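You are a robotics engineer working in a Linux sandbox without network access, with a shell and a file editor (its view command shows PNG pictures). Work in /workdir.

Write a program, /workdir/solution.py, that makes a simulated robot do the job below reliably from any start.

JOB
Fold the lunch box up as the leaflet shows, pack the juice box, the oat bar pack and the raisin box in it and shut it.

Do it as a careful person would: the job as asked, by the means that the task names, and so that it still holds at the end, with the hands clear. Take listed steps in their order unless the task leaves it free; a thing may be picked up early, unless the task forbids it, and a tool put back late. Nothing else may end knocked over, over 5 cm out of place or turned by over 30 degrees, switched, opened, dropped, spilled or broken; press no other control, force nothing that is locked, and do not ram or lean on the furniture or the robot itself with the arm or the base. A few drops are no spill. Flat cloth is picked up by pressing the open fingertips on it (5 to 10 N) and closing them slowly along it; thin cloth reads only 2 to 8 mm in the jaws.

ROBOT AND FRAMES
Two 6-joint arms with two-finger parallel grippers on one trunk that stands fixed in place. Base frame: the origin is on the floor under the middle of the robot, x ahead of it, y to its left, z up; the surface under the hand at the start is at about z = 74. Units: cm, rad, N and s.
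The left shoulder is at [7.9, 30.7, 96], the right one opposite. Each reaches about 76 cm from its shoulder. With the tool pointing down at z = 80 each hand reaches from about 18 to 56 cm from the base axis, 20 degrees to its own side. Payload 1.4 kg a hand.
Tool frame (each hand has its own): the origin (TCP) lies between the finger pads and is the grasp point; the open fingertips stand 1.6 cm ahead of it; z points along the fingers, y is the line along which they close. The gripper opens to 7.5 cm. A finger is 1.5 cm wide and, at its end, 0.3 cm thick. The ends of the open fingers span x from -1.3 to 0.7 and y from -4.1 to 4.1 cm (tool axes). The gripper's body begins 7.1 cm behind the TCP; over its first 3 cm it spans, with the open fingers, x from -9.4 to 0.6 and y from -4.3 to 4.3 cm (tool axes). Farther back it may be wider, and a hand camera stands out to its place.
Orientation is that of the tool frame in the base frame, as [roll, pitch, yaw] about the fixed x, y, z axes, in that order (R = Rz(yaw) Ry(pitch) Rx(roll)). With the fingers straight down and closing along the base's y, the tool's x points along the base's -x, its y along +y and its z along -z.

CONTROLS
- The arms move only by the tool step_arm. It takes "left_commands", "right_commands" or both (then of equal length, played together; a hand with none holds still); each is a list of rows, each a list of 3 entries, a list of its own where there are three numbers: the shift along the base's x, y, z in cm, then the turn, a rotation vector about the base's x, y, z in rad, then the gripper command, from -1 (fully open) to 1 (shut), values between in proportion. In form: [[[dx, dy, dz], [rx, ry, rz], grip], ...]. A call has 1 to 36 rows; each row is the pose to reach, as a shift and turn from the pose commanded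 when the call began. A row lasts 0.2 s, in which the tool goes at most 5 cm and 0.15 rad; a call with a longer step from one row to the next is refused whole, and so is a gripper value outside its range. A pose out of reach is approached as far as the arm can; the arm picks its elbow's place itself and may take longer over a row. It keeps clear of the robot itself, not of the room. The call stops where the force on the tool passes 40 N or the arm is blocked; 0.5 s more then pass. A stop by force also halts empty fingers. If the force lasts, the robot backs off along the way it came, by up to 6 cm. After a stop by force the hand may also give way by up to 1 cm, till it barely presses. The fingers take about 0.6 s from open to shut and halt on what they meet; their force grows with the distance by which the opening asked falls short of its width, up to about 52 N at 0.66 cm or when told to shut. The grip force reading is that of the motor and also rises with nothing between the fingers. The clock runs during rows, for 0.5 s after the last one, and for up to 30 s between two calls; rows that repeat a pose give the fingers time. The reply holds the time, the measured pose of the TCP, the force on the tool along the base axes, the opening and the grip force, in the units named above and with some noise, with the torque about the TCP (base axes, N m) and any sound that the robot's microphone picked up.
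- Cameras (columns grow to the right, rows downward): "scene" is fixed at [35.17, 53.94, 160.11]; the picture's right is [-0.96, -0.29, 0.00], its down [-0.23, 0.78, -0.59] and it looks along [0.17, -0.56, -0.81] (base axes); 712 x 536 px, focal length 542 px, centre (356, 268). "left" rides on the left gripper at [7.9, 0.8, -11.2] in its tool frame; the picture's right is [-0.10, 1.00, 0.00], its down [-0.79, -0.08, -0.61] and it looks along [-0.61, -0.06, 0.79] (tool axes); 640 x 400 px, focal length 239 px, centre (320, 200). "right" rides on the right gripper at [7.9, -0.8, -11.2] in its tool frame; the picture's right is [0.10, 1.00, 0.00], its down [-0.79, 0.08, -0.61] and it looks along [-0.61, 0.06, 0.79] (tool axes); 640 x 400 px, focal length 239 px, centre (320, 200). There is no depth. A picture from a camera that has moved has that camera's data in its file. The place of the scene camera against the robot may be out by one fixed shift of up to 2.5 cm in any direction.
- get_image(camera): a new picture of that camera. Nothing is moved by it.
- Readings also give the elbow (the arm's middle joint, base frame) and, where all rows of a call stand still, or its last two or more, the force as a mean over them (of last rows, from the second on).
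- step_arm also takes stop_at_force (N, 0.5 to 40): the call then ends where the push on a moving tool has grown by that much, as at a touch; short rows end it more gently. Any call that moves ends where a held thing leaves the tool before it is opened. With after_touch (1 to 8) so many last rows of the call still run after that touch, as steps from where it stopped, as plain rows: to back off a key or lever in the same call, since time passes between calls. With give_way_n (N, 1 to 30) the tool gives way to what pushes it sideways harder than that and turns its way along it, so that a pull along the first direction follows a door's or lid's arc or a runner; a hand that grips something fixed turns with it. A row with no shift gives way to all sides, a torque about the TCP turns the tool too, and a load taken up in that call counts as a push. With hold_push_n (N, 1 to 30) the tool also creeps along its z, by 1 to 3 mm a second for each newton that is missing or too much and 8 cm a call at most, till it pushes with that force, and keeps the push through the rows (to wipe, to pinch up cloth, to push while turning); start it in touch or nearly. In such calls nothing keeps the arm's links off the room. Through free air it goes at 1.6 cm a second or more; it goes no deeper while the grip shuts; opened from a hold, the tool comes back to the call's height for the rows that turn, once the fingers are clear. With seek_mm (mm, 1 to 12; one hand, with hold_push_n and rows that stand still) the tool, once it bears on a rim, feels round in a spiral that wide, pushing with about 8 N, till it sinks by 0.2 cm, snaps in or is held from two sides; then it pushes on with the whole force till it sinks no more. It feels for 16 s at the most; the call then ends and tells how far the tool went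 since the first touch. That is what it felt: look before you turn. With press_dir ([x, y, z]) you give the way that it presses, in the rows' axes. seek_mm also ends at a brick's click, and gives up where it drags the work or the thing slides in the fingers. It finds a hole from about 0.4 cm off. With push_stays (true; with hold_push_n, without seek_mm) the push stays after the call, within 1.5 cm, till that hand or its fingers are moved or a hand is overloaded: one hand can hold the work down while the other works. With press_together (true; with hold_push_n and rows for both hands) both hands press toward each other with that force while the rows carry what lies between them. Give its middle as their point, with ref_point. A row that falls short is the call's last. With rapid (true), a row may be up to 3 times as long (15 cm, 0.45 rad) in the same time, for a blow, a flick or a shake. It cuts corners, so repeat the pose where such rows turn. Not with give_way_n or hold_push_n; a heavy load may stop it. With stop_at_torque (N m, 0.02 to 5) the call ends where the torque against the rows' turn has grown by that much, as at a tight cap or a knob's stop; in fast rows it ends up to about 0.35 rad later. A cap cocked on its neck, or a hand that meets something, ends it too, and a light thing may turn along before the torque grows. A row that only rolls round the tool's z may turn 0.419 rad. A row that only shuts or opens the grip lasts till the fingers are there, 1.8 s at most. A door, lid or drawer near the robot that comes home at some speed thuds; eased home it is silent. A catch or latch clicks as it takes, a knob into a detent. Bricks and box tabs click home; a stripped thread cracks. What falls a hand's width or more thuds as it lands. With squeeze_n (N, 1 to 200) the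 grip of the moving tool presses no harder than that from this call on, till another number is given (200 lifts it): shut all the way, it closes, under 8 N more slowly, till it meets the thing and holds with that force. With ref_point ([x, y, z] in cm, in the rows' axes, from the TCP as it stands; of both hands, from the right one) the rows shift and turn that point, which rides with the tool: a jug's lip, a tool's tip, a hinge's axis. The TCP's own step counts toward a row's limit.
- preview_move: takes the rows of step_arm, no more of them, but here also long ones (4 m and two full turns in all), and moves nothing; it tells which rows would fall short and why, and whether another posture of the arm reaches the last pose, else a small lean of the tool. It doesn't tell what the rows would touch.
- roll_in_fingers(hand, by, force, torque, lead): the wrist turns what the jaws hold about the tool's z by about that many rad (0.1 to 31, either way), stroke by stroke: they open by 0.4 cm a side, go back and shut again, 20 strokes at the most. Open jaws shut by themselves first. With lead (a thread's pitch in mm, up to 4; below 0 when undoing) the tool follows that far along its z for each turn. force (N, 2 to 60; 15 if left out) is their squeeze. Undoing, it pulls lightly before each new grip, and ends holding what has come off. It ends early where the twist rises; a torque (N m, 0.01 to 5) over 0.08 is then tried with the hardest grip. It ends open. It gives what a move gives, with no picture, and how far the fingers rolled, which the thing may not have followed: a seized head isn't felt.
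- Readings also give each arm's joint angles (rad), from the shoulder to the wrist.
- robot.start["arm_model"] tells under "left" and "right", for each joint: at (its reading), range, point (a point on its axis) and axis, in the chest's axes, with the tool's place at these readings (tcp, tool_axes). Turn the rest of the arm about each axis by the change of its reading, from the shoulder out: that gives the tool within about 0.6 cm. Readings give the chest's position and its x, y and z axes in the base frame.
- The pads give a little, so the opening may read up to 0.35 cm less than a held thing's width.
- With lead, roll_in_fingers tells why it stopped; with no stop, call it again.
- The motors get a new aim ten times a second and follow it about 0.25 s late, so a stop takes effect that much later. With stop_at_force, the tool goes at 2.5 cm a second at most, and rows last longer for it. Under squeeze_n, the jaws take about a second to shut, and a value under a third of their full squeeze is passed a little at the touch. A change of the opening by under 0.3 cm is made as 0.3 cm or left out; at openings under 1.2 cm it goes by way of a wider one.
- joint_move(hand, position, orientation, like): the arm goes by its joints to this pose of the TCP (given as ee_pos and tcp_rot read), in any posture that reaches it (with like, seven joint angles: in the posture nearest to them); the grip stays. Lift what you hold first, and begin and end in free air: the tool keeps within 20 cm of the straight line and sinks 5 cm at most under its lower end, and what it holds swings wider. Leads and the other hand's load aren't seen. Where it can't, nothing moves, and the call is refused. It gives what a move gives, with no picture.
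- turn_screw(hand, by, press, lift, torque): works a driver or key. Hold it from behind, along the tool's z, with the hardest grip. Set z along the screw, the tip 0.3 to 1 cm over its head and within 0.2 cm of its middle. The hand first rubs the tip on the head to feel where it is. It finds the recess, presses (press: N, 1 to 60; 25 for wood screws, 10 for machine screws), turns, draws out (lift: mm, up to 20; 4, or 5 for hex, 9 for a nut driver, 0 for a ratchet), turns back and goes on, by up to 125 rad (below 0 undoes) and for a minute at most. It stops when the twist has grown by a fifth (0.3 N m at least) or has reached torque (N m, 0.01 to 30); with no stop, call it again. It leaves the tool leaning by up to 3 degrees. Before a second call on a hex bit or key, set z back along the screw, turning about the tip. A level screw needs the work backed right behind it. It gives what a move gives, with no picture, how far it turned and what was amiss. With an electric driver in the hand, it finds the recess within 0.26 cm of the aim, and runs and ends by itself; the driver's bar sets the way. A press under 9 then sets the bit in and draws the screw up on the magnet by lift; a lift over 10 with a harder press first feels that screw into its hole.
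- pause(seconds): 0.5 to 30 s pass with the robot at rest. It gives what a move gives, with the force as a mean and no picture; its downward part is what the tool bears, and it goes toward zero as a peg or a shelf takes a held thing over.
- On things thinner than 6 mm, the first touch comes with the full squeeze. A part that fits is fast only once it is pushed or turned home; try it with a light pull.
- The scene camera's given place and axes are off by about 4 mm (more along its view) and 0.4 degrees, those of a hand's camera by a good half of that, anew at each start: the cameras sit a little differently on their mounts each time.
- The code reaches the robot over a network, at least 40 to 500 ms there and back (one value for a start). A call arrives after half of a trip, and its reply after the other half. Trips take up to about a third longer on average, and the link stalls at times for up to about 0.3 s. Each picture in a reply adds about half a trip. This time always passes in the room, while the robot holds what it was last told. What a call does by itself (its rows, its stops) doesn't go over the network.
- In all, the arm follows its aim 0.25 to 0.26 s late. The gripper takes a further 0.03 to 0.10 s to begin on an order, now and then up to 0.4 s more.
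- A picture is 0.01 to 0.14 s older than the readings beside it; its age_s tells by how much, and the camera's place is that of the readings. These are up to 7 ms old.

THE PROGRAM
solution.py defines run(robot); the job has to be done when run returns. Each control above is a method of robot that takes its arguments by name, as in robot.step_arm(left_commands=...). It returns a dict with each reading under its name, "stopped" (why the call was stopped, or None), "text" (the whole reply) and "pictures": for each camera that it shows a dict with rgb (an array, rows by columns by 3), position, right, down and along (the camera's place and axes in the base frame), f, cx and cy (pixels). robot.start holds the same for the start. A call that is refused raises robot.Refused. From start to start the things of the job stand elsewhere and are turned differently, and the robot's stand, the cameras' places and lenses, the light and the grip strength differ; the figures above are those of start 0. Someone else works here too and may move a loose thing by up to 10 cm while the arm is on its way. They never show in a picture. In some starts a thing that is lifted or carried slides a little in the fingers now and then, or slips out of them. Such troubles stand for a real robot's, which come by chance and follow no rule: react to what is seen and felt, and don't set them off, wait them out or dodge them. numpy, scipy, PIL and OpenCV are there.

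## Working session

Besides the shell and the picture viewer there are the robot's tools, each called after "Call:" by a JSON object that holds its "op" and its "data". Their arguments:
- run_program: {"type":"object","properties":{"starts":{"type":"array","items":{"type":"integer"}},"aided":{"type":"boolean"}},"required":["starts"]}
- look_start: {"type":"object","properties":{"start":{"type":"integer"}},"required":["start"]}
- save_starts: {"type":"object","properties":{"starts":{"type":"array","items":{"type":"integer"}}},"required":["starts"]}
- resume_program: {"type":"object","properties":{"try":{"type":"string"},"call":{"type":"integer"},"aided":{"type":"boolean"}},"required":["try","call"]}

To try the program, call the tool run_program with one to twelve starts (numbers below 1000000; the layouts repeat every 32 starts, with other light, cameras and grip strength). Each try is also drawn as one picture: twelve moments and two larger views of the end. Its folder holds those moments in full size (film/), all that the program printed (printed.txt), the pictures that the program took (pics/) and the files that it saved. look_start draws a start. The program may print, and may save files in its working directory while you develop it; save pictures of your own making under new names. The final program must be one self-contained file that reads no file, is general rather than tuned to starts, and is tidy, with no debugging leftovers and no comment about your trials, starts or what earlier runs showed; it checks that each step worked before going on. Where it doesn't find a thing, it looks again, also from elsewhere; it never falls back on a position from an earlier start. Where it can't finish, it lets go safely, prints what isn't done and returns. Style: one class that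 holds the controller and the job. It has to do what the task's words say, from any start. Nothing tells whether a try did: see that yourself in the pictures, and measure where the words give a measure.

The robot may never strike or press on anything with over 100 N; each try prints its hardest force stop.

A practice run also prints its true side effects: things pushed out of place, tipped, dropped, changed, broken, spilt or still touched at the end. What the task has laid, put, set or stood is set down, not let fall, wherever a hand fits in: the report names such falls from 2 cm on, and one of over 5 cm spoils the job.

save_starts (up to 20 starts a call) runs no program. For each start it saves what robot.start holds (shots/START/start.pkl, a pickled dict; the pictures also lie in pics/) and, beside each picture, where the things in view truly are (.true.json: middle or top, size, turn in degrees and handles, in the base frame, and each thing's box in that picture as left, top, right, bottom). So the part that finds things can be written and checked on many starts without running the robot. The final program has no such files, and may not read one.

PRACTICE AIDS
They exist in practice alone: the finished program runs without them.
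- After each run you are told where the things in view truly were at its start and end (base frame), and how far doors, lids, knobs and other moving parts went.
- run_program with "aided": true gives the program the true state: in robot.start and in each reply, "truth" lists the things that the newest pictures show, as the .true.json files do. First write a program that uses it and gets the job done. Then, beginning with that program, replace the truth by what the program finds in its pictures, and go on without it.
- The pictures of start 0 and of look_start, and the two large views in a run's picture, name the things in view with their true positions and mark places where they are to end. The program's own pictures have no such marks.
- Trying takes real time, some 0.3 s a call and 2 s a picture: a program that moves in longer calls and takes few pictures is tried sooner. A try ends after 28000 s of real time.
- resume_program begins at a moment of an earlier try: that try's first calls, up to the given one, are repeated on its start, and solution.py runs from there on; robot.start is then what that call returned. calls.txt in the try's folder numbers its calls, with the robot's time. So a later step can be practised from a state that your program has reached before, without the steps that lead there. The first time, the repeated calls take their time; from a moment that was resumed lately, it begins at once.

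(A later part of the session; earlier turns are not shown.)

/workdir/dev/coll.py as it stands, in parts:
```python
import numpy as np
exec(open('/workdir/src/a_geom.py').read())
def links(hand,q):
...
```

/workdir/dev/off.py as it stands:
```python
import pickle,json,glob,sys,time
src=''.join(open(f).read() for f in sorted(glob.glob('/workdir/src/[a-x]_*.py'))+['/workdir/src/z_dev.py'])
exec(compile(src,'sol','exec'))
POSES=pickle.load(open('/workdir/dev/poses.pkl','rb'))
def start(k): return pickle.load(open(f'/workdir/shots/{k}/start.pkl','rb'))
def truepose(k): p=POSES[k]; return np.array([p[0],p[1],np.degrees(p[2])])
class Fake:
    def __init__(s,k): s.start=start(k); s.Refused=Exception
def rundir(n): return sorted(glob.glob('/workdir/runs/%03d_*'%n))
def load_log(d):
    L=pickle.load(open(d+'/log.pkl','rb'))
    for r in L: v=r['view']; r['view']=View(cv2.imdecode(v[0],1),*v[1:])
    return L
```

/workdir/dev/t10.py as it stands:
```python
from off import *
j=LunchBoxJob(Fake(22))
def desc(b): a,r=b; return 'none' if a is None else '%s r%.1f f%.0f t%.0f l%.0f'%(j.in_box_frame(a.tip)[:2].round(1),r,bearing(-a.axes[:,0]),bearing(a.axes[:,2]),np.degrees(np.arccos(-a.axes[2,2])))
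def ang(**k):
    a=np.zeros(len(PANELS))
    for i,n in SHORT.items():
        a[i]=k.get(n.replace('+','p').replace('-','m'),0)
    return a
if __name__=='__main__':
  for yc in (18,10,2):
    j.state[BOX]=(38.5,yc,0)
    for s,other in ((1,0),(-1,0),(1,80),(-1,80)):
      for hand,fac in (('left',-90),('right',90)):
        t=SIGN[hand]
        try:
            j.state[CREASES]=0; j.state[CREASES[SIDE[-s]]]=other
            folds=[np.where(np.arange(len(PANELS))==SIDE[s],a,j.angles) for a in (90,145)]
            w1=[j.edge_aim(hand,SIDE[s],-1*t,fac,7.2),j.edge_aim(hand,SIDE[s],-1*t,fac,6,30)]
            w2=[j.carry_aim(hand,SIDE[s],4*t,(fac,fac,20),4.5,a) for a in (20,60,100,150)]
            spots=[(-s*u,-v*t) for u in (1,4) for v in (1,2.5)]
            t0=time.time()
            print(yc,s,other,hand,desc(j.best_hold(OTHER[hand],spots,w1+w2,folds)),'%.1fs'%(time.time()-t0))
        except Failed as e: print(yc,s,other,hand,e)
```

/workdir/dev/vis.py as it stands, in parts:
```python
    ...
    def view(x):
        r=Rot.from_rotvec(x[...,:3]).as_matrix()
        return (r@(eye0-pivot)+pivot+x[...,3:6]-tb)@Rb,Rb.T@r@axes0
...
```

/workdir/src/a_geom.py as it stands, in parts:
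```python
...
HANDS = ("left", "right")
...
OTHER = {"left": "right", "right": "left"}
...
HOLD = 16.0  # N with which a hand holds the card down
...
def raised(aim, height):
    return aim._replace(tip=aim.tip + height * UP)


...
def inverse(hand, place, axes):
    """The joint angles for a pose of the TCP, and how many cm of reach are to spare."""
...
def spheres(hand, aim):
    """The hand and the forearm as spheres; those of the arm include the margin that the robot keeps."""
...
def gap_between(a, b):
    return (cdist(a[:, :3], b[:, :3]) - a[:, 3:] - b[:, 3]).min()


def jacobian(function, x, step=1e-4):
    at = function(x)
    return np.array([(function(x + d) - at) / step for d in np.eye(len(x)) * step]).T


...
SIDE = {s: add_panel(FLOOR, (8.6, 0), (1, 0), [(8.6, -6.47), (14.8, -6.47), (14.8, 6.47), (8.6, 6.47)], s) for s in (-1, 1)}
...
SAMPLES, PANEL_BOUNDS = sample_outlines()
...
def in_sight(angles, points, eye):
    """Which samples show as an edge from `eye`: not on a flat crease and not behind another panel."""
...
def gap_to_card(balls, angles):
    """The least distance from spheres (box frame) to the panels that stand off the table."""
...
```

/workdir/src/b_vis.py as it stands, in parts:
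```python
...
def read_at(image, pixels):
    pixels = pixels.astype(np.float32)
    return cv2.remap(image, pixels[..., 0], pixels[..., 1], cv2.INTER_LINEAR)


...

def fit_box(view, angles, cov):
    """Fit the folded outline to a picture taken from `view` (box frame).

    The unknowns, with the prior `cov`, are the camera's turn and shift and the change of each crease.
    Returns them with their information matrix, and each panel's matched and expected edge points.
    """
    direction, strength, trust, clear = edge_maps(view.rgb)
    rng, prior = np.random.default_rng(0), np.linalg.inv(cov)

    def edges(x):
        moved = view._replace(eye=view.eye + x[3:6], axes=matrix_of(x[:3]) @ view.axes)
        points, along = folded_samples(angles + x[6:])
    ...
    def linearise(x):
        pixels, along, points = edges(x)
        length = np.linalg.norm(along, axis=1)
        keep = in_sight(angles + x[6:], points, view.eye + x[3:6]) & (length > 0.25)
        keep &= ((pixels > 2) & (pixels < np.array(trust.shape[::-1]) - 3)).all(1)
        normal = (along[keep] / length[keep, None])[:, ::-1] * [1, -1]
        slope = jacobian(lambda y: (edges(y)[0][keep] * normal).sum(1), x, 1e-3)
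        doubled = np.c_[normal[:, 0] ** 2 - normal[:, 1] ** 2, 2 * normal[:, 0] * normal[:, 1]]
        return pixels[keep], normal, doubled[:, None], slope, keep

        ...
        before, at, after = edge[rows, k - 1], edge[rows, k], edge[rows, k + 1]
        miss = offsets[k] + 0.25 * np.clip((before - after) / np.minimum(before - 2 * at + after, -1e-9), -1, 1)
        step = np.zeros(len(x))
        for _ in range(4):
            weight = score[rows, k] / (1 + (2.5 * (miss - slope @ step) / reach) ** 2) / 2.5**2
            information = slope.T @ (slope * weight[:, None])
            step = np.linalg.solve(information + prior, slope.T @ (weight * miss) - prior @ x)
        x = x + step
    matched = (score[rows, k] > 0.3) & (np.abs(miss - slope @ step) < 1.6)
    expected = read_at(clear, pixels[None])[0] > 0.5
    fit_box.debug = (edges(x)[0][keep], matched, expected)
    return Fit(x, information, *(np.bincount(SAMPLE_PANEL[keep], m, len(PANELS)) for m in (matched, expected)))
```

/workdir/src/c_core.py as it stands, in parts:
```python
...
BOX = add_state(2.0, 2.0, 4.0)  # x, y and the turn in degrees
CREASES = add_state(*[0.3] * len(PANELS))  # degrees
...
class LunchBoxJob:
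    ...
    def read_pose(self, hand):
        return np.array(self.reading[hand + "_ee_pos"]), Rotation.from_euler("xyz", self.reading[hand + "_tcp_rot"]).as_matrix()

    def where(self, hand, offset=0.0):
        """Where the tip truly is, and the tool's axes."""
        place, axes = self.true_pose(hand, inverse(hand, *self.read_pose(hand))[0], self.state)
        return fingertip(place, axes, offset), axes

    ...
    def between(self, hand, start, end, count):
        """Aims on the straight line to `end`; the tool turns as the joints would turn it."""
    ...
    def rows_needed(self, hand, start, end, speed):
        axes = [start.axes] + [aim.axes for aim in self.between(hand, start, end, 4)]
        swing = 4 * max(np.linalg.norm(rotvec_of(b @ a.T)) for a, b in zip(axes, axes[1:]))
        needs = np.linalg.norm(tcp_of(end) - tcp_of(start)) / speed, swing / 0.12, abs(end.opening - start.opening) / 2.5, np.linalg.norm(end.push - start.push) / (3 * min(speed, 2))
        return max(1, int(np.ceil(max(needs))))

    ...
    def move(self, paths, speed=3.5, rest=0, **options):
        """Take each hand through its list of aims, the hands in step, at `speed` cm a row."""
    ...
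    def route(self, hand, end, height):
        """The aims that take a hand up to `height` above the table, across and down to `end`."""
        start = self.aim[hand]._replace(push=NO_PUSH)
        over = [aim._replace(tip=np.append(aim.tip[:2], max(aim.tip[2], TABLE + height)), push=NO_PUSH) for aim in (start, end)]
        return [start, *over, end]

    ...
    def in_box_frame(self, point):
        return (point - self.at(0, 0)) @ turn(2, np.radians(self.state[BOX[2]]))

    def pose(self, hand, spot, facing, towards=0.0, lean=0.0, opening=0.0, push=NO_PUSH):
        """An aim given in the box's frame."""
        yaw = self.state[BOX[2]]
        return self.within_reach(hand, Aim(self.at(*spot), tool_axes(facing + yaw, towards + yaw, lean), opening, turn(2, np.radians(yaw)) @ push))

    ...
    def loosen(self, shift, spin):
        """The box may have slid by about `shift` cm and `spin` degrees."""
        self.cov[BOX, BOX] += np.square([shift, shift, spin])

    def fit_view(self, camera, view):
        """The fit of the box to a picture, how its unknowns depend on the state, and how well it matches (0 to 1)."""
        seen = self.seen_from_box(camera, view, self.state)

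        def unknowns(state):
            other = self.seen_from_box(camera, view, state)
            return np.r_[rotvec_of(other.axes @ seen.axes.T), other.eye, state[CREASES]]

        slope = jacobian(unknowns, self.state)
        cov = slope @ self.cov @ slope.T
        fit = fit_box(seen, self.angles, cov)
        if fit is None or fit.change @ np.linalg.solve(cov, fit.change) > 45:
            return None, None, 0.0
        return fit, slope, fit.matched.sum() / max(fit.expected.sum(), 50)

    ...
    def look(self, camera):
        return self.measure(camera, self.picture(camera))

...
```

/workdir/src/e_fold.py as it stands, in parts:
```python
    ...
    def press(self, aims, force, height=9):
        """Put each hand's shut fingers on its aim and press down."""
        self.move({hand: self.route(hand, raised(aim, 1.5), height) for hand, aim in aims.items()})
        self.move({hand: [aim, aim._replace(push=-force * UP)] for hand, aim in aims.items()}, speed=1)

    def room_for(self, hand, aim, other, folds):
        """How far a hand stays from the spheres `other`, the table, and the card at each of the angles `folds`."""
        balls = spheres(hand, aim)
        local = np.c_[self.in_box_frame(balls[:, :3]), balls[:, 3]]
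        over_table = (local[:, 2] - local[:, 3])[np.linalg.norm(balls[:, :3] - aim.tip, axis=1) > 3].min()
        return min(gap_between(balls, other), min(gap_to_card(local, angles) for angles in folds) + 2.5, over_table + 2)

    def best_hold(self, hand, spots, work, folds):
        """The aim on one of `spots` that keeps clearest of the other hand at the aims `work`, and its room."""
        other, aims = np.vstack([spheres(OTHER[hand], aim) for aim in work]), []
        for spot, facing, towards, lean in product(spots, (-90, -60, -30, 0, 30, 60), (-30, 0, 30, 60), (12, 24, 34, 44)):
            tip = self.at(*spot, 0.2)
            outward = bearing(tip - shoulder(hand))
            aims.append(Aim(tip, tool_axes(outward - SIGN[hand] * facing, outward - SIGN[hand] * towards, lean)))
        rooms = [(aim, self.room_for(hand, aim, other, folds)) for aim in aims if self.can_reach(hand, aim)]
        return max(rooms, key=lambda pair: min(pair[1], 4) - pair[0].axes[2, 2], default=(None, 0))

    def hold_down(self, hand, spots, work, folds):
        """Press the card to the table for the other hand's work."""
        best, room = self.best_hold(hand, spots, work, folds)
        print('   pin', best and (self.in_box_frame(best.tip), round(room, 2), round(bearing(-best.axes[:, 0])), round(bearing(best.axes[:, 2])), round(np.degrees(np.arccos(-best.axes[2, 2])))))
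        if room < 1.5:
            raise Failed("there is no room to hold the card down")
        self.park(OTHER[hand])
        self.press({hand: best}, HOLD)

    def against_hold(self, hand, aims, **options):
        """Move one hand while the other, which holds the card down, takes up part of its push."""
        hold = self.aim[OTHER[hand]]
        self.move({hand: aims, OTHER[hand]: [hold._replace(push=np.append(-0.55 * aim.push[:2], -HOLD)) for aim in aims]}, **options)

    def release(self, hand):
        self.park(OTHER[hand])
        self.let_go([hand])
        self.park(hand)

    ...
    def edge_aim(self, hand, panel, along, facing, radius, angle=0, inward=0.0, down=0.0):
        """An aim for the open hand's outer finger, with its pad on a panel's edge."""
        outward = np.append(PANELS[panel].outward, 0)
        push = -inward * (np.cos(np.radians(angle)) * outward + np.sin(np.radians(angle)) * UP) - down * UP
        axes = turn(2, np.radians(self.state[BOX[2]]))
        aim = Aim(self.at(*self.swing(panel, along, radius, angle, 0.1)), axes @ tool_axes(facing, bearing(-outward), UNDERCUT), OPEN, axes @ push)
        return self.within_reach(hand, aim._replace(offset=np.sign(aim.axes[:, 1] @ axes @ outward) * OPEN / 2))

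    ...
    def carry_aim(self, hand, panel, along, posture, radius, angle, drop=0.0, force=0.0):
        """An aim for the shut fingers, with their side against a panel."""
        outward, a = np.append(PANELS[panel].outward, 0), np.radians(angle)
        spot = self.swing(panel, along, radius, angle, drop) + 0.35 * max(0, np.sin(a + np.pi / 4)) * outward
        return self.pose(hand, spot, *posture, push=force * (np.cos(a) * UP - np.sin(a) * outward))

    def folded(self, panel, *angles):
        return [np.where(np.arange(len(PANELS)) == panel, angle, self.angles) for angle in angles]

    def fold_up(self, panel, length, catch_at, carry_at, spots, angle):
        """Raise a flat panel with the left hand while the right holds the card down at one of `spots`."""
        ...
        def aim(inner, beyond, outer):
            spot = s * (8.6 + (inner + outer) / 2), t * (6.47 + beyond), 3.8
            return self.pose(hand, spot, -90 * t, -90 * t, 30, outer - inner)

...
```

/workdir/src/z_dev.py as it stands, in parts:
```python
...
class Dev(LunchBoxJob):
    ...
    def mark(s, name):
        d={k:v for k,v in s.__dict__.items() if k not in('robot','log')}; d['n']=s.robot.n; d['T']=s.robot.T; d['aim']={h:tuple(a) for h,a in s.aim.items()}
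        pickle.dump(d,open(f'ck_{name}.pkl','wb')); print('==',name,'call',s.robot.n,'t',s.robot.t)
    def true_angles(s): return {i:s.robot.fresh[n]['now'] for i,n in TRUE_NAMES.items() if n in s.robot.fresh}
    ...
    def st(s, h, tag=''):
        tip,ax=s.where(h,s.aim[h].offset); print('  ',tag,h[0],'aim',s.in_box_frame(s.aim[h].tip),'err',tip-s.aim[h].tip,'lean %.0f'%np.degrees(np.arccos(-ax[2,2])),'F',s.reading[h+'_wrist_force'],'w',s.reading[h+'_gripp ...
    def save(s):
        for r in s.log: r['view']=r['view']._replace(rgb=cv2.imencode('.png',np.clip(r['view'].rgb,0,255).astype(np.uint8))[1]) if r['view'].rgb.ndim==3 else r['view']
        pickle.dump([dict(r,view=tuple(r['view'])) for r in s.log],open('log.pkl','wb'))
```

Call:
{"op": "resume_program", "data": {"try": "031_start22", "call": 76, "aided": true}}

```text
start 22: the program crashed; ended at 243 s after 15 calls; force stops 0; side effects: lunch box is still touched; picture: runs/032_start22/film.png
truly, at the start (base frame, cm): lunch box middle [38.9, 14.1, 74.1], turned 13.0 degrees; juice box middle [52.2, -18.5, 75.5], turned -35.0 degrees; lunch box inside top [38.9, 14.2, 74.2], turned 13.0 degrees; oat bar pack middle [36.4, -24.3, 74.9], turned -127.0 degrees; raisin box middle [22.9, -16.9, 75.0], turned 37.0 degrees; lunch box left side middle [27.5, 11.4, 74.1], turned to -0.0 degrees (shut 90.0, open 0.0); lunch box left front ear middle [29.6, 2.3, 74.1], turned to -0.0 degrees (shut 90.0, open 0.0); lunch box left back ear middle [25.4, 20.6, 74.1], turned to 0.0 degrees (shut 90.0, open 0.0); lunch box front wall middle [41.1, 4.5, 74.1], turned to -0.0 degrees (shut 90.0, open 0.0); lunch box back wall middle [36.7, 23.6, 74.1], turned to -0.0 degrees (shut 90.0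, open 0.0); lunch box wall top middle [41.9, 1.2, 74.1], turned to -0.0 degrees (shut 90.0, open 0.0); lunch box inner wall middle [42.6, -2.0, 74.1], turned to -0.0 degrees (shut 90.0, open 0.0); lunch box right side middle [50.3, 16.7, 74.1], turned to -0.0 degrees (shut 90.0, open 0.0); lunch box left lid wing middle [24.2, 30.8, 74.1], turned to 0.0 degrees (shut 90.0, open 0.0); lunch box lid middle [34.6, 32.8, 74.1], turned to 0.0 degrees (shut 90.0, open 0.0); lunch box right front ear middle [52.4, 7.5, 74.1], turned to -0.0 degrees (shut 90.0, open 0.0)
truly, at the end (base frame, cm): lunch box middle [38.5, 13.3, 74.1], turned 1.0 degrees; juice box middle [52.2, -18.5, 75.5], turned -35.0 degrees; lunch box inside top [38.5, 13.4, 74.2], turned 1.0 degrees; oat bar pack middle [36.4, -24.3, 74.9], turned -127.0 degrees; raisin box middle [22.9, -16.9, 75.0], turned 37.0 degrees; lunch box left side middle [26.8, 13.2, 74.1], turned to 0.0 degrees (shut 90.0, open 0.0); lunch box right side middle [47.6, 13.4, 77.2], turned to 80.2 degrees (shut 90.0, open 0.0); lunch box front wall middle [38.6, 3.5, 74.1], turned to 0.1 degrees (shut 90.0, open 0.0); lunch box right front ear middle [47.7, 4.0, 77.1], turned to -0.6 degrees (shut 90.0, open 0.0); lunch box left front ear middle [26.9, 3.8, 74.1], turned to 0.0 degrees (shut 90.0, open 0.0); lunch box wall top middle [38.6, 0.2, 74.1], turned to -0.0 degrees (shut 90.0, open 0.0); lunch box left back ear middle [26.7, 22.6, 74.1], turned to 0.1 degrees (shut 90.0, open 0.0); lunch box inner wall middle [38.7, -3.1, 74.1], turned to 0.1 degrees (shut 90.0, open 0.0); lunch box back wall middle [38.4, 23.1, 74.1], turned to 0.0 degrees (shut 90.0, open 0.0); lunch box right back ear middle [47.5, 22.8, 77.1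], turned to -0.6 degrees (shut 90.0, open 0.0); lunch box left lid wing middle [27.7, 32.8, 74.1], turned to 0.0 degrees (shut 90.0, open 0.0)
truly, parts that move: lunch box left side turns from 90 (shut) to 0 (open) degrees: -0 at the start, -0 to 0.1 on the way, 0 at the end; lunch box left front ear turns from 90 (shut) to 0 (open) degrees: -0 at the start, -0 to -0 on the way, 0 at the end; lunch box left back ear turns from 90 (shut) to 0 (open) degrees: 0 at the start, 0 to 0.1 on the way, 0.1 at the end; lunch box front wall turns from 90 (shut) to 0 (open) degrees: -0 at the start, -0.1 to 0.1 on the way, 0.1 at the end; lunch box back wall turns from 90 (shut) to 0 (open) degrees: -0 at the start, -0 to 0.1 on the way, 0 at the end; lunch box wall top turns from 90 (shut) to 0 (open) degrees: -0 at the start, -0.1 to -0 on the way, -0 at the end; lunch box inner wall turns from 90 (shut) to 0 (open) degrees: -0 at the start, -0 to 0.1 on the way, 0.1 at the end; lunch box right side turns from 90 (shut) to 0 (open) degrees: -0 at the start, -0 to 142.3 on the way, 80.2 at the end
True
 look 82 l 124/157 box [38.5 13.1  0.3] (38.4 13.2 0.0 t0) 
 look 83 r 147/211 box [38.4 13.1  0.2] (38.4 13.2 0.0 t0) 
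== a call 84 t 220.9
   pin (array([ 4. , -2.5,  0.2]), np.float64(3.7), 39, 78, 44)
 look 89 l 90/167 BAD [38.4 13.1  0.2] (38.4 13.3 0.0 t0) 
   ! 91 {'stopped': 'stopped in row 14 (right hand): the arm was blocked (hand on something outside); the commanded pose is now the measured one', 'stops so far': 1, 'stopped in row 14 (right hand)': 'the arm
Traceback (most recent call last):
  File "solution.py", line 967, in run
    j.fold_up(SIDE[s],6.2,-1,3.5,[(-s*u,v) for u in (1,4) for v in (-1,-2.5)],152)
    ~~~~~~~~~^^^^^^^^^^^^^^^^^^^^^^^^^^^^^^^^^^^^^^^^^^^^^^^^^^^^^^^^^^^^^^^^^^^^^
  File "solution.py", line 863, in fold_up
    self.catch_edge("left", panel, catch_at, length, -90)
    ~~~~~~~~~~~~~~~^^^^^^^^^^^^^^^^^^^^^^^^^^^^^^^^^^^^^^
  File "solution.py", line 836, in catch_edge
    self.against_hold(hand, [aim(length + 1, 0, 0, 1.5), aim(length - 0.3, 0, 0, 1.5), aim(length - 0.3, 0, force, 1.5)], speed=0.4, rest=1)
    ~~~~~~~~~~~~~~~~~^^^^^^^^^^^^^^^^^^^^^^^^^^^^^^^^^^^^^^^^^^^^^^^^^^^^^^^^^^^^^^^^^^^^^^^^^^^^^^^^^^^^^^^^^^^^^^^^^^^^^^^^^^^^^^^^^^^^^^^
  File "solution.py", line 742, in against_hold
    self.move({hand: aims, OTHER[hand]: [hold._replace(push=np.append(-0.55 * aim.push[:2], -HOLD)) for aim in aims]}, **options)
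    ~~~~~~~~~^^^^^^^^^^^^^^^^^^^^^^^^^^^^^^^^^^^^^^^^^^^^^^^^^^^^^^^^^^^^^^^^^^^^^^^^^^^^^^^^^^^^^^^^^^^^^^^^^^^^^^^^^^^^^^^^^^^^
  File "solution.py", line 518, in move
    raise Failed("a move was cut short")
<run_path>.Failed: a move was cut short
```

```bash
cd /workdir; tail -4 runs/032_start22/calls.txt | cut -c1-1500; cat > dev/showfit.py <<'E'
from off import *
# showfit run n... : draws the logged fits
d=rundir(int(sys.argv[1]))[int(os.environ.get('K',0))] if sys.argv[1].isdigit() else '/workdir/runs/'+sys.argv[1]
L=[r for r in load_log(d) if str(r['n']) in sys.argv[2:]]
ims=[]
for r in L:
    im=r['view'].rgb[...,::-1].copy()
    if r['dbg']:
        for p,m,e in zip(*r['dbg']): cv2.circle(im,(int(p[0]*4),int(p[1]*4)),5,(0,255,0) if m else (0,0,255) if e else (255,255,0),-1,cv2.LINE_AA,2)
    cv2.putText(im,'%d %s'%(r['n'],r['camera']),(4,16),0,.55,(0,255,255),1,cv2.LINE_AA)
    ims.append(cv2.resize(im,(640,400)))
if len(ims)>1 and len(ims)%2: ims.append(ims[0]*0)
cv2.imwrite('v.png',np.vstack([np.hstack(ims[i:i+2]) for i in range(0,len(ims),2)]))
E
cd dev; python3 showfit.py 32 89 82
```

```text
88 235.9 s step_arm
89 236.1 s get_image
90 239.2 s step_arm
91 243.3 s step_arm
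```

View /workdir/dev/v.png

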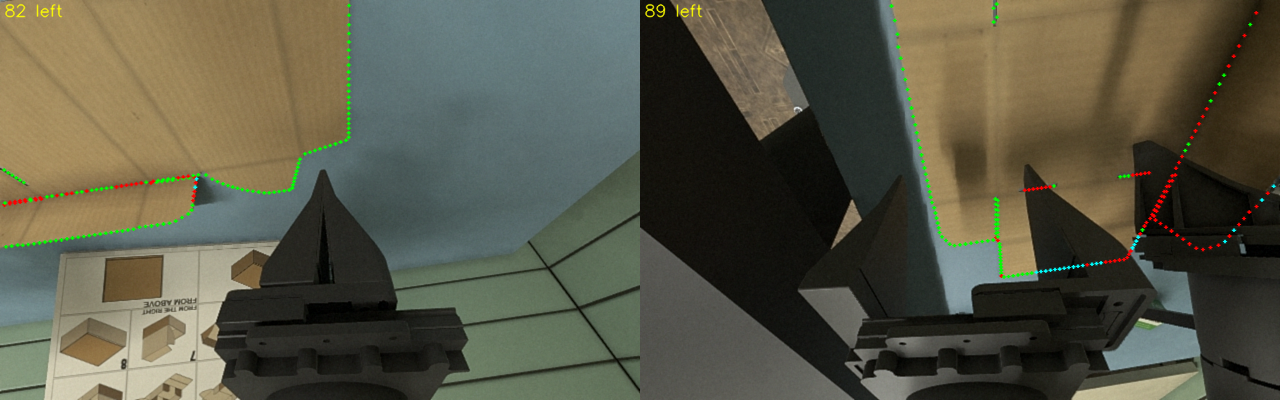

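```bash
cd /workdir; cat > /tmp/p.py <<'E'
import re
s=open('src/e_fold.py').read()
a=s.index('    def against_hold('); b=s.index('    def release(')
s=s[:a]+s[b:]
s=re.sub(r'self\.against_hold\(hand, (\[.*\]), speed',r'self.move({hand: \1}, speed',s)
open('src/e_fold.py','w').write(s)

s=open('src/b_vis.py').read()
s=s.replace('def fit_box(view, angles, cov):','def fit_box(view, angles, cov, hands):')
s=s.replace('''(box frame).

''','''(box frame); the spheres `hands` hide parts of it.

''')
s=s.replace("keep = in_sight(angles + x[6:], points, view.eye + x[3:6]) & (length > 0.25)","keep = in_sight(angles + x[6:], points, view.eye + x[3:6]) & ~behind(hands, points, view.eye) & (length > 0.25)")
s=s.replace('''    matched = (score[rows, k] > 0.3) & (np.abs(miss - slope @ step) < 1.6)
    expected = read_at(clear, pixels[None])[0] > 0.5
''','''    matched = (score[rows, k] > 0.3) & (np.abs(miss - slope @ step) < 1.6)
    expected = matched | ((read_at(clear, pixels[None])[0] > 0.5) & (SAMPLES[keep, 1] == 0))
''')
open('src/b_vis.py','w').write(s)

s=open('src/a_geom.py').read()
s=s.replace('''def jacobian(''','''def behind(balls, points, eye):
    """Which points are hidden from `eye` by one of the spheres."""
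    balls = balls[np.linalg.norm(balls[:, :3] - eye, axis=1) > balls[:, 3] + 4]
    rays, centres = points - eye, balls[:, :3] - eye
    part = np.clip(rays @ centres.T / (rays**2).sum(1)[:, None], 0, 1)
    return (np.linalg.norm(part[..., None] * rays[:, None] - centres, axis=2) < balls[:, 3] + 0.2).any(1)


def jacobian(''')
open('src/a_geom.py','w').write(s)

s=open('src/c_core.py').read()
s=s.replace("fit = fit_box(seen, self.angles, cov)","fit = fit_box(seen, self.angles, cov, np.vstack([self.balls(hand, self.aim[hand])[:-10] for hand in HANDS]))")
s=s.replace('''    def pose(self, hand, spot''','''    def balls(self, hand, aim):
        balls = spheres(hand, aim)
        return np.c_[self.in_box_frame(balls[:, :3]), balls[:, 3]]

    def pose(self, hand, spot''')
open('src/c_core.py','w').write(s)
s=open('src/e_fold.py').read()
s=s.replace('''        balls = spheres(hand, aim)
        local = np.c_[self.in_box_frame(balls[:, :3]), balls[:, 3]]
        over_table = (local[:, 2] - local[:, 3])[np.linalg.norm(balls[:, :3] - aim.tip, axis=1) > 3].min()
        return min(gap_between(balls, other), min(gap_to_card(local, angles) for angles in folds) + 2.5, over_table + 2)''','''        balls = self.balls(hand, aim)
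        over_table = (balls[:, 2] - balls[:, 3])[np.linalg.norm(balls[:, :3] - self.in_box_frame(aim.tip), axis=1) > 3].min()
        return min(gap_between(balls, other), min(gap_to_card(balls, angles) for angles in folds) + 2.5, over_table + 2)''')
s=s.replace("np.vstack([spheres(OTHER[hand], aim) for aim in work]), []","np.vstack([self.balls(OTHER[hand], aim) for aim in work]), []")
s=s.replace("        self.press({hand: best}, HOLD)\n","        self.press({hand: best}, HOLD)\n        print('   give', inverse(hand, *self.sent[hand])[0] - inverse(hand, *self.read_pose(hand))[0]); self.st(hand)\n")
open('src/e_fold.py','w').write(s)
E
python3 /tmp/p.py; cat > dev/f4.py <<'E'
def run(robot):
    j=Dev(robot,'/workdir/runs/032_start22/ck_a.pkl'); j.use_truth=True; j.edge=19
    try:
        s=-1
        j.fold_up(SIDE[s],6.2,-1,3.5,[(-s*u,v) for u in (1,4) for v in (-1,-2.5)],152)
        j.mark('near')
    finally: j.save()
E
./mk f4
```

```text
(no output)
```

Call:
{"op": "resume_program", "data": {"try": "032_start22", "call": 84, "aided": true}}

```text
start 22: the program crashed; ended at 260 s after 15 calls; force stops 0; side effects: lunch box is still touched; picture: runs/033_start22/film.png
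truly, at the start (base frame, cm): lunch box middle [38.9, 14.1, 74.1], turned 13.0 degrees; juice box middle [52.2, -18.5, 75.5], turned -35.0 degrees; lunch box inside top [38.9, 14.2, 74.2], turned 13.0 degrees; oat bar pack middle [36.4, -24.3, 74.9], turned -127.0 degrees; raisin box middle [22.9, -16.9, 75.0], turned 37.0 degrees; lunch box left side middle [27.5, 11.4, 74.1], turned to -0.0 degrees (shut 90.0, open 0.0); lunch box left front ear middle [29.6, 2.3, 74.1], turned to -0.0 degrees (shut 90.0, open 0.0); lunch box left back ear middle [25.4, 20.6, 74.1], turned to 0.0 degrees (shut 90.0, open 0.0); lunch box front wall middle [41.1, 4.5, 74.1], turned to -0.0 degrees (shut 90.0, open 0.0); lunch box back wall middle [36.7, 23.6, 74.1], turned to -0.0 degrees (shut 90.0, open 0.0); lunch box wall top middle [41.9, 1.2, 74.1], turned to -0.0 degrees (shut 90.0, open 0.0); lunch box inner wall middle [42.6, -2.0, 74.1], turned to -0.0 degrees (shut 90.0, open 0.0); lunch box right side middle [50.3, 16.7, 74.1], turned to -0.0 degrees (shut 90.0, open 0.0); lunch box left lid wing middle [24.2, 30.8, 74.1], turned to 0.0 degrees (shut 90.0, open 0.0); lunch box lid middle [34.6, 32.8, 74.1], turned to 0.0 degrees (shut 90.0, open 0.0); lunch box right front ear middle [52.4, 7.5, 74.1], turned to -0.0 degrees (shut 90.0, open 0.0)
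truly, at the end (base frame, cm): lunch box middle [39.3, 13.3, 74.1], turned 0.0 degrees; juice box middle [52.2, -18.5, 75.5], turned -35.0 degrees; lunch box inside top [39.3, 13.4, 74.2], turned 0.0 degrees; oat bar pack middle [36.4, -24.3, 74.9], turned -127.0 degrees; raisin box middle [22.9, -16.9, 75.0], turned 37.0 degrees; lunch box right side middle [48.4, 13.3, 77.2], turned to 80.0 degrees (shut 90.0, open 0.0); lunch box front wall middle [39.3, 3.4, 74.1], turned to 0.0 degrees (shut 90.0, open 0.0); lunch box left side middle [27.6, 13.2, 74.6], turned to 9.4 degrees (shut 90.0, open 0.0); lunch box right front ear middle [48.5, 3.9, 77.1], turned to -0.6 degrees (shut 90.0, open 0.0); lunch box wall top middle [39.3, 0.1, 74.1], turned to -0.0 degrees (shut 90.0, open 0.0); lunch box left front ear middle [27.7, 3.8, 74.6], turned to 0.0 degrees (shut 90.0, open 0.0); lunch box left back ear middle [27.6, 22.6, 74.6], turned to 0.0 degrees (shut 90.0, open 0.0); lunch box inner wall middle [39.3, -3.2, 74.1], turned to 0.1 degrees (shut 90.0, open 0.0); lunch box back wall middle [39.2, 23.1, 74.1], turned to 0.0 degrees (shut 90.0, open 0.0); lunch box right back ear middle [48.4, 22.7, 77.1], turned to -0.6 degrees (shut 90.0, open 0.0); lunch box left lid wing middle [28.6, 32.9, 74.1], turned to 0.0 degrees (shut 90.0, open 0.0)
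truly, parts that move: lunch box left side turns from 90 (shut) to 0 (open) degrees: -0 at the start, -0 to 30 on the way, 9.4 at the end; lunch box left front ear turns from 90 (shut) to 0 (open) degrees: -0 at the start, -0 to -0 on the way, 0 at the end; lunch box left back ear turns from 90 (shut) to 0 (open) degrees: 0 at the start, 0 to 0.1 on the way, 0 at the end; lunch box front wall turns from 90 (shut) to 0 (open) degrees: -0 at the start, -0 to 0.1 on the way, 0 at the end; lunch box back wall turns from 90 (shut) to 0 (open) degrees: -0 at the start, -0 to -0 on the way, 0 at the end; lunch box wall top turns from 90 (shut) to 0 (open) degrees: -0 at the start, -0.1 to -0 on the way, -0 at the end; lunch box inner wall turns from 90 (shut) to 0 (open) degrees: -0 at the start, -0 to 0.1 on the way, 0.1 at the end; lunch box right side turns from 90 (shut) to 0 (open) degrees: -0 at the start, -0 to 80.6 on the way, 80 at the end
   pin (array([ 4. , -2.5,  0.2]), np.float64(3.7), 39, 78, 44)
   give [ 0.    0.11  0.06  0.13  0.09 -0.03]
    r aim [ 4.  -2.5  0.2] err [-0.03 -0.32 -0.02] lean 43 F [1.0, -1.2, 18.5] w 0.0
 look 89 l 78/102 box [38.4 13.1  0.3] (38.4 13.2 0.0 t0) 
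   catch S- 7 -0.23 -2.63
 look 95 l 82/101 box [38.6 13.1  0.2] (38.6 13.3 0.0 t0) S-=2
   catch S- 8.5 -0.52 -0.91
Traceback (most recent call last):
  File "solution.py", line 969, in run
    j.fold_up(SIDE[s],6.2,-1,3.5,[(-s*u,v) for u in (1,4) for v in (-1,-2.5)],152)
    ~~~~~~~~~^^^^^^^^^^^^^^^^^^^^^^^^^^^^^^^^^^^^^^^^^^^^^^^^^^^^^^^^^^^^^^^^^^^^^
  File "solution.py", line 871, in fold_up
    self.crease("left", panel, carry_at, length, angle, posture, 2)
    ~~~~~~~~~~~^^^^^^^^^^^^^^^^^^^^^^^^^^^^^^^^^^^^^^^^^^^^^^^^^^^^
  File "solution.py", line 881, in crease
    outside = aim(length + 1.5, start, 1.1)
  File "solution.py", line 859, in carry_aim
    return self.pose(hand, spot, *posture, push=force * (np.cos(a) * UP - np.sin(a) * outward))
           ~~~~~~~~~^^^^^^^^^^^^^^^^^^^^^^^^^^^^^^^^^^^^^^^^^^^^^^^^^^^^^^^^^^^^^^^^^^^^^^^^^^^
  File "solution.py", line 570, in pose
    return self.within_reach(hand, Aim(self.at(*spot), tool_axes(facing + yaw, towards + yaw, lean), opening, turn(2, np.radians(yaw)) @ push))
           ~~~~~~~~~~~~~~~~~^^^^^^^^^^^^^^^^^^^^^^^^^^^^^^^^^^^^^^^^^^^^^^^^^^^^^^^^^^^^^^^^^^^^^^^^^^^^^^^^^^^^^^^^^^^^^^^^^^^^^^^^^^^^^^^^^^^
  File "solution.py", line 579, in within_reach
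    raise Failed(f"the {hand} hand cannot reach {aim.tip.round(1)}")
<run_path>.Failed: the left hand cannot reach [22.2 16.6 74.4]
```

```bash
cd /workdir; cat > dev/f7.py <<'E'
def run(robot):
    global UNDERCUT
    j=Dev(robot,'/workdir/runs/032_start22/ck_a.pkl'); j.use_truth=True; j.edge=19; j.quiet=True
    try:
        s=-1; panel=SIDE[s]; hand='left'; length=6.2
        work=[j.edge_aim("left", panel, -1, -90, length + 1)]
        j.hold_down('right',[(1,-1),(1,-2.5)],work,[j.angles])
        aim=partial(j.edge_aim, hand, panel, -1, -90)
        j.move({hand: j.route(hand, raised(aim(length + 1), 5), 9)}, rest=2); j.look(hand)
        for UNDERCUT in (6,3.5,10):
          for down,force,speed in ((1.5,4,.4),(6,4,.4),(6,4,1.5),(1.5,5.5,.4),(6,5.5,.4),(6,5.5,1.5),(1.5,7,1.5),(6,7,.4)):
            try:
                j.move({hand: [raised(aim(length + 1), 1)]})
                j.move({hand: [aim(length + 1, 0, 0, 1.5), aim(length - 0.1, 0, 0, 1.5),aim(length - 0.1, 0, 0, down), aim(length - 0.3, 0, force, down)]}, speed=0.6, rest=1)
                t=j.in_box_frame(j.where(hand, j.aim[hand].offset)[0]); F=j.reading['left_wrist_force']
                j.move({hand: [aim(length - 0.3, 0, force, 0),aim(length - 0.3, 11, force, -1.2)]}, speed=speed)
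                t2=j.in_box_frame(j.where(hand, j.aim[hand].offset)[0]); F2=j.reading['left_wrist_force']
                j.robot.get_image(camera='left'); a=j.true_angles().get(panel); b=j.robot.fresh['lunch box']['centre'][0]
                print(UNDERCUT,down,force,speed,'->',a,b,t[[0,2]],F,t2[[0,2]],F2)
                j.move({hand: [aim(length - 0.3, 11), raised(aim(length + 1.5, 11), 1)]}, speed=2)
            except Failed as e: print(UNDERCUT,down,force,speed,e); j.move({hand: [raised(aim(length + 1.5, 11), 1)]}, speed=2)
          j.move({hand:[raised(aim(length + 1), 5)]},rest=2); j.loosen(.4,1); j.look(hand)
    finally: j.save()
E
./mk f7
```

```text
(no output)
```

Call:
{"op": "resume_program", "data": {"try": "032_start22", "call": 84, "aided": true}}

```text
start 22: the program crashed; ended at 234 s after 4 calls; force stops 0; side effects: lunch box is still touched; picture: runs/034_start22/film.png
truly, at the start (base frame, cm): lunch box middle [38.9, 14.1, 74.1], turned 13.0 degrees; juice box middle [52.2, -18.5, 75.5], turned -35.0 degrees; lunch box inside top [38.9, 14.2, 74.2], turned 13.0 degrees; oat bar pack middle [36.4, -24.3, 74.9], turned -127.0 degrees; raisin box middle [22.9, -16.9, 75.0], turned 37.0 degrees; lunch box left side middle [27.5, 11.4, 74.1], turned to -0.0 degrees (shut 90.0, open 0.0); lunch box left front ear middle [29.6, 2.3, 74.1], turned to -0.0 degrees (shut 90.0, open 0.0); lunch box left back ear middle [25.4, 20.6, 74.1], turned to 0.0 degrees (shut 90.0, open 0.0); lunch box front wall middle [41.1, 4.5, 74.1], turned to -0.0 degrees (shut 90.0, open 0.0); lunch box back wall middle [36.7, 23.6, 74.1], turned to -0.0 degrees (shut 90.0, open 0.0); lunch box wall top middle [41.9, 1.2, 74.1],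 turned to -0.0 degrees (shut 90.0, open 0.0); lunch box inner wall middle [42.6, -2.0, 74.1], turned to -0.0 degrees (shut 90.0, open 0.0); lunch box right side middle [50.3, 16.7, 74.1], turned to -0.0 degrees (shut 90.0, open 0.0); lunch box left lid wing middle [24.2, 30.8, 74.1], turned to 0.0 degrees (shut 90.0, open 0.0); lunch box lid middle [34.6, 32.8, 74.1], turned to 0.0 degrees (shut 90.0, open 0.0); lunch box right front ear middle [52.4, 7.5, 74.1], turned to -0.0 degrees (shut 90.0, open 0.0)
truly, at the end (base frame, cm): lunch box middle [38.4, 13.2, 74.1], turned 0.0 degrees; juice box middle [52.2, -18.5, 75.5], turned -35.0 degrees; lunch box inside top [38.4, 13.3, 74.2], turned 0.0 degrees; oat bar pack middle [36.4, -24.3, 74.9], turned -127.0 degrees; raisin box middle [22.9, -16.9, 75.0], turned 37.0 degrees; lunch box front wall middle [38.5, 3.4, 74.1], turned to 0.1 degrees (shut 90.0, open 0.0); lunch box right side middle [47.5, 13.2, 77.2], turned to 80.2 degrees (shut 90.0, open 0.0); lunch box wall top middle [38.5, 0.0, 74.1], turned to -0.0 degrees (shut 90.0, open 0.0); lunch box right front ear middle [47.6, 3.8, 77.1], turned to -0.6 degrees (shut 90.0, open 0.0); lunch box left side middle [26.7, 13.1, 74.1], turned to 0.1 degrees (shut 90.0, open 0.0); lunch box inner wall middle [38.5, -3.3, 74.1], turned to 0.1 degrees (shut 90.0, open 0.0); lunch box back wall middle [38.3, 23.0, 74.1], turned to 0.0 degrees (shut 90.0, open 0.0); lunch box left front ear middle [26.8, 3.7, 74.1], turned to 0.0 degrees (shut 90.0, open 0.0); lunch box left back ear middle [26.7, 22.5, 74.1], turned to 0.1 degrees (shut 90.0, open 0.0); lunch box right back ear middle [47.5, 22.7, 77.1], turned to -0.6 degrees (shut 90.0, open 0.0); lunch box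 left lid wing middle [27.7, 32.7, 74.1], turned to 0.0 degrees (shut 90.0, open 0.0)
truly, parts that move: lunch box left side turns from 90 (shut) to 0 (open) degrees: -0 at the start, -0 to 0.1 on the way, 0.1 at the end; lunch box left front ear turns from 90 (shut) to 0 (open) degrees: -0 at the start, -0 to -0 on the way, 0 at the end; lunch box left back ear turns from 90 (shut) to 0 (open) degrees: 0 at the start, 0 to 0.1 on the way, 0.1 at the end; lunch box front wall turns from 90 (shut) to 0 (open) degrees: -0 at the start, -0 to 0.1 on the way, 0.1 at the end; lunch box back wall turns from 90 (shut) to 0 (open) degrees: -0 at the start, -0 to -0 on the way, 0 at the end; lunch box wall top turns from 90 (shut) to 0 (open) degrees: -0 at the start, -0 to -0 on the way, -0 at the end; lunch box inner wall turns from 90 (shut) to 0 (open) degrees: -0 at the start, -0 to 0.1 on the way, 0.1 at the end; lunch box right side turns from 90 (shut) to 0 (open) degrees: -0 at the start, -0 to 80.2 on the way, 80.2 at the end
   pin (array([ 1. , -2.5,  0.2]), np.float64(3.96), 76, 111, 34)
   give [ 0.    0.11  0.05 -0.    0.1  -0.02]
    r aim [ 1.  -2.5  0.2] err [ 0.11 -0.26  0.  ] lean 33 F [-0.6, -1.0, 17.6] w 0.0
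   ! 88 {'left ': 'row 16 (row 16: the arm would meet the other arm; short by 0.8 cm and 0.035 rad)'}
Traceback (most recent call last):
  File "solution.py", line 973, in run
    j.move({hand: j.route(hand, raised(aim(length + 1), 5), 9)}, rest=2); j.look(hand)
    ~~~~~~^^^^^^^^^^^^^^^^^^^^^^^^^^^^^^^^^^^^^^^^^^^^^^^^^^^^^^^^^^^^^^
  File "solution.py", line 526, in move
    raise Failed("a move was cut short")
<run_path>.Failed: a move was cut short
```

```bash
cd /workdir/dev; cat > t11.py <<'E'
from t10 import *
class R:
    def __init__(s): s.start=start(22); s.Refused=Exception
j=Dev(R(),'/workdir/runs/032_start22/ck_a.pkl')
work=[j.edge_aim("left", SIDE[-1], -1, -90, 7.2)]
b,r=j.best_hold('right',[(1,-1),(1,-2.5)],work,[j.angles]); print(desc((b,r)))
o=j.balls('right',b)
pts=[j.aim['left']]+j.route('left',raised(work[0],5),9)
k=0
for a,e in zip(pts,pts[1:]):
    for x in j.between('left',a,e,j.rows_needed('left',a,e,3.5)):
        k+=1; m=j.balls('left',x); D=cdist(m[:,:3],o[:,:3])-m[:,3:]-o[:,3]; i,l=np.unravel_index(D.argmin(),D.shape)
        print(k,x.tip,round(D.min(),1),i,l,len(m),m[i],o[l])
E
python3 t11.py; cat coll.py | head -50
```

```text
[39.5 10.6] r4.0 f76 t111 l34
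1 [26. 36. 94.] 21.0 30 2 57 [-4.07 18.42 26.    1.2 ] [ 1.73 -0.58 12.82  1.6 ]
2 [26. 36. 94.] 21.0 30 2 57 [-4.07 18.42 26.    1.2 ] [ 1.73 -0.58 12.82  1.6 ]
3 [25.76 34.29 93.21] 19.0 30 2 57 [-4.86 16.04 25.21  1.2 ] [ 1.73 -0.58 12.82  1.6 ]
4 [25.52 32.58 92.43] 17.1 30 2 57 [-5.7  13.73 24.42  1.2 ] [ 1.73 -0.58 12.82  1.6 ]
5 [25.28 30.87 91.64] 15.4 30 2 57 [-6.58 11.47 23.63  1.2 ] [ 1.73 -0.58 12.82  1.6 ]
6 [25.04 29.16 90.86] 14.0 30 2 57 [-7.48  9.28 22.84  1.2 ] [ 1.73 -0.58 12.82  1.6 ]
7 [24.8  27.45 90.07] 12.9 30 2 57 [-8.41  7.15 22.04  1.2 ] [ 1.73 -0.58 12.82  1.6 ]
8 [24.56 25.74 89.29] 12.2 30 2 57 [-9.36  5.08 21.25  1.2 ] [ 1.73 -0.58 12.82  1.6 ]
9 [24.32 24.03 88.5 ] 11.1 49 56 57 [-7.16  7.45 32.96  5.5 ] [ 4.14 -9.63 24.57  5.5 ]
10 [24.08 22.32 87.71] 9.2 46 2 57 [-4.31  6.69 20.19  1.2 ] [ 1.73 -0.58 12.82  1.6 ]
11 [23.84 20.61 86.93] 7.5 46 2 57 [-4.72  3.99 19.46  1.2 ] [ 1.73 -0.58 12.82  1.6 ]
12 [23.6  18.9  86.14] 6.1 49 55 57 [-8.89  0.63 30.72  5.5 ] [  1.22 -12.29  26.     5.5 ]
13 [23.37 17.19 85.36] 4.7 49 55 57 [-9.54 -1.59 29.98  5.5 ] [  1.22 -12.29  26.     5.5 ]
14 [23.13 15.48 84.57] 3.2 49 54 57 [-10.23  -3.78  29.24   5.5 ] [ -1.71 -14.95  27.44   5.5 ]
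15 [22.89 13.77 83.79] 1.9 49 54 57 [-10.94  -5.94  28.5    5.5 ] [ -1.71 -14.95  27.44   5.5 ]
16 [22.65 12.06 83.  ] 0.9 49 53 57 [-11.69  -8.07  27.76   5.5 ] [ -4.64 -17.6   28.87   5.5 ]
17 [22.65 12.06 80.95] 1.2 49 54 57 [-11.69  -8.07  25.71   5.5 ] [ -1.71 -14.95  27.44   5.5 ]
18 [22.65 12.06 78.9 ] 1.7 49 54 57 [-11.69  -8.07  23.66   5.5 ] [ -1.71 -14.95  27.44   5.5 ]
import numpy as np
exec(open('/workdir/src/a_geom.py').read())
def links(hand,q):
    s=SIGN[hand];R=turn(2,-s*q[0]);p=shoulder(hand)+2*R[:,0];out=[p]
    for a,l in((q[1],(0,0,26.4)),(q[2]-np.pi/2,(24.5,0,6)),(q[3],(7.4,0,0))):
        R=R@turn(1,a);p=p+R@l;out.append(p)
    return out,R
def spheres(hand,aim,part='all'):
    tip,A,op=aim[:3];p=tip-A@TIP;q,_=inverse(hand,p,A);L,R4=links(hand,q);S=[]
    for h,fl,th in((.3,-.9,.3),(1,-1.7,.42),(2,-2.7,.6),(3,-3.7,.9),(4,-4.8,1.3),(5,-6.5,1.8),(6,-9.4,2.4)):
        for sg in(-1,1):
            for x in np.linspace(.3,fl+.2,2+int(-fl)):
                f=(x-fl)/(.5-fl)
                for y in(.15,max(.15,th*(.35+.65*f)-.2)): S.append([x,sg*(op/2+y),1.6-h,.2])
    for x in np.linspace(-8.4,-.4,5):
        for y in(-3.5,0,3.5):
            for h in(8.7,10.7):S.append([x,y,1.6-h,1.])
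    for h in(12,14,16):S.append([-4.4,0,1.6-h,3.3])
    for x in(0,2,4,6):S.append([x,0,-12,1.2])
    S.append([8.2,0,-12,1.9])
    S=np.array(S,float);S[:,:3]=S[:,:3]@A.T+p
    E=[[*(L[3]+R4[:,2]*d),3.4] for d in(-3,0,3.6)]+[[*(L[2]+(L[3]-L[2])*f),4.] for f in(0,.5)]+[[*(L[1]+(L[2]-L[1])*f),3.8] for f in np.linspace(0,1,8)]+[[*(L[0]+(L[1]-L[0])*f),4.] for f in np.linspace(0,1,6)]
    return np.vstack([S,E])
def gap(a,b,which=False):
    D=np.linalg.norm(a[:,None,:3]-b[None,:,:3],axis=2)-a[:,None,3]-b[None,:,3]
    if which: i,j=np.unravel_index(D.argmin(),D.shape);return D.min(),i-len(a),j-len(b)
    return D.min()
def reachable(hand,tip,A):
    q,sp=inverse(hand,tip-A@TIP,A);return sp>1 and(q>JOINT_LOW+.08).all() and(q<JOINT_HIGH-.08).all()
def pose(hand,box,spot,facing,towards=0,lean=0,op=0):
    tip=turn(2,np.radians(box[2]))@spot+(box[0],box[1],TABLE);A=tool_axes(facing+box[2],towards+box[2],lean);o=bearing(tip-shoulder(hand))
    for l in range(0,70,2):
        if reachable(hand,tip,leaning(o,l)@A):return Aim(tip,leaning(o,l)@A,op,l)
    return None
def card_gap(S,box,angles,panels):
    T,sh=panel_frames(np.array(angles,float));P=(S[:,:3]-(box[0],box[1],TABLE))@turn(2,np.radians(box[2]));out=[]
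    for i in panels:
        p=(P-sh[i])@T[i];b=PANEL_BOUNDS[i];e=np.maximum(0,-(p[:,:2]@b[:,:2].T+b[:,2]).min(1));out.append((np.hypot(e,p[:,2])-S[:,3]).min())
    return np.array(out)
if __name__=='__main__':
    box=(39,11.8,8.2)
    L=spheres('left',pose('left',box,(3,4,.25),-25,-65,30))
    for u,w in((-12.5,2),(-11,3.9),(-10,4.4),(-8,4.7),(-5.3,3.1)):print(u,gap(L,spheres('right',pose('right',box,(u,-3,w),90)),True))
    L=spheres('left',pose('left',box,(-4,4,.25),-25,-65,30))
    for u,w in((10,4.4),(8,4.7),(5.3,3.1)):print(u,gap(L,spheres('right',pose('right',box,(u,-3,w),90)),True))
```

```bash
cd /workdir/dev; cat > t12.py <<'E'
from t10 import *
def parts(hand,a,work,folds):
    o=np.vstack([j.balls(OTHER[hand],w) for w in work]); b=j.balls(hand,a)
    return 'arm%.1f card%.1f'%(gap_between(b,o),min(gap_to_card(b,f) for f in folds))
for xc in (38,41):
  for yc in (22,17,12,6):
    j.state[BOX]=(xc,yc,0); out=[]
    for s,other in ((-1,0),(1,80)):
        hand,fac='left',-90
        try:
            j.state[CREASES]=0; j.state[CREASES[SIDE[-s]]]=other
            folds=j.folded(SIDE[s],90,145)
            w1=[j.edge_aim(hand,SIDE[s],0,fac,7.2),j.edge_aim(hand,SIDE[s],0,fac,6,30)]; w1.append(raised(w1[0],6))
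            w2=[j.carry_aim(hand,SIDE[s],3,(fac,fac,0 if s<0 else 20),7.7,10)]+[j.carry_aim(hand,SIDE[s],3,(fac,fac,20),4.5,a) for a in (60,100,150)]; w2.append(raised(w2[1],4))
            spots=[(-s*u,-v) for u in (1,4) for v in (0,1.5)]
            b=j.best_hold(OTHER[hand],spots,w1+w2,folds); out.append(desc(b)+' '+parts('right',b[0],w1+w2,folds))
        except Failed as e: out.append(str(e))
    print(xc,yc,out)
E
python3 t12.py
```

```text
38 22 ['the left hand cannot reach [21.5 25.  75.3]', '[-4.  -1.5] r3.6 f130 t91 l44 arm3.7 card1.1']
38 17 ['the left hand cannot reach [21.5 20.  75.3]', '[-4.  -1.5] r3.4 f127 t88 l44 arm3.9 card0.9']
38 12 ['the left hand cannot reach [21.5 15.  75.3]', '[-4.  0.] r3.1 f125 t86 l44 arm3.1 card0.6']
38 6 ['the left hand cannot reach [21.5  9.  75.3]', '[-4.  -1.5] r3.0 f-17 t51 l44 arm3.1 card0.5']
41 22 ['the left hand cannot reach [24.5 25.  75.3]', '[-4.  -1.5] r3.4 f127 t88 l44 arm3.7 card0.9']
41 17 ['the left hand cannot reach [24.5 20.  75.3]', '[-4.  0.] r3.1 f125 t87 l44 arm3.1 card0.7']
41 12 ['the left hand cannot reach [24.5 15.  75.3]', '[-4.  -1.5] r3.0 f-15 t53 l44 arm3.0 card0.8']
41 6 ['the left hand cannot reach [24.5  9.  75.3]', '[-4.  -1.5] r2.6 f-19 t48 l44 arm2.6 card0.2']
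```

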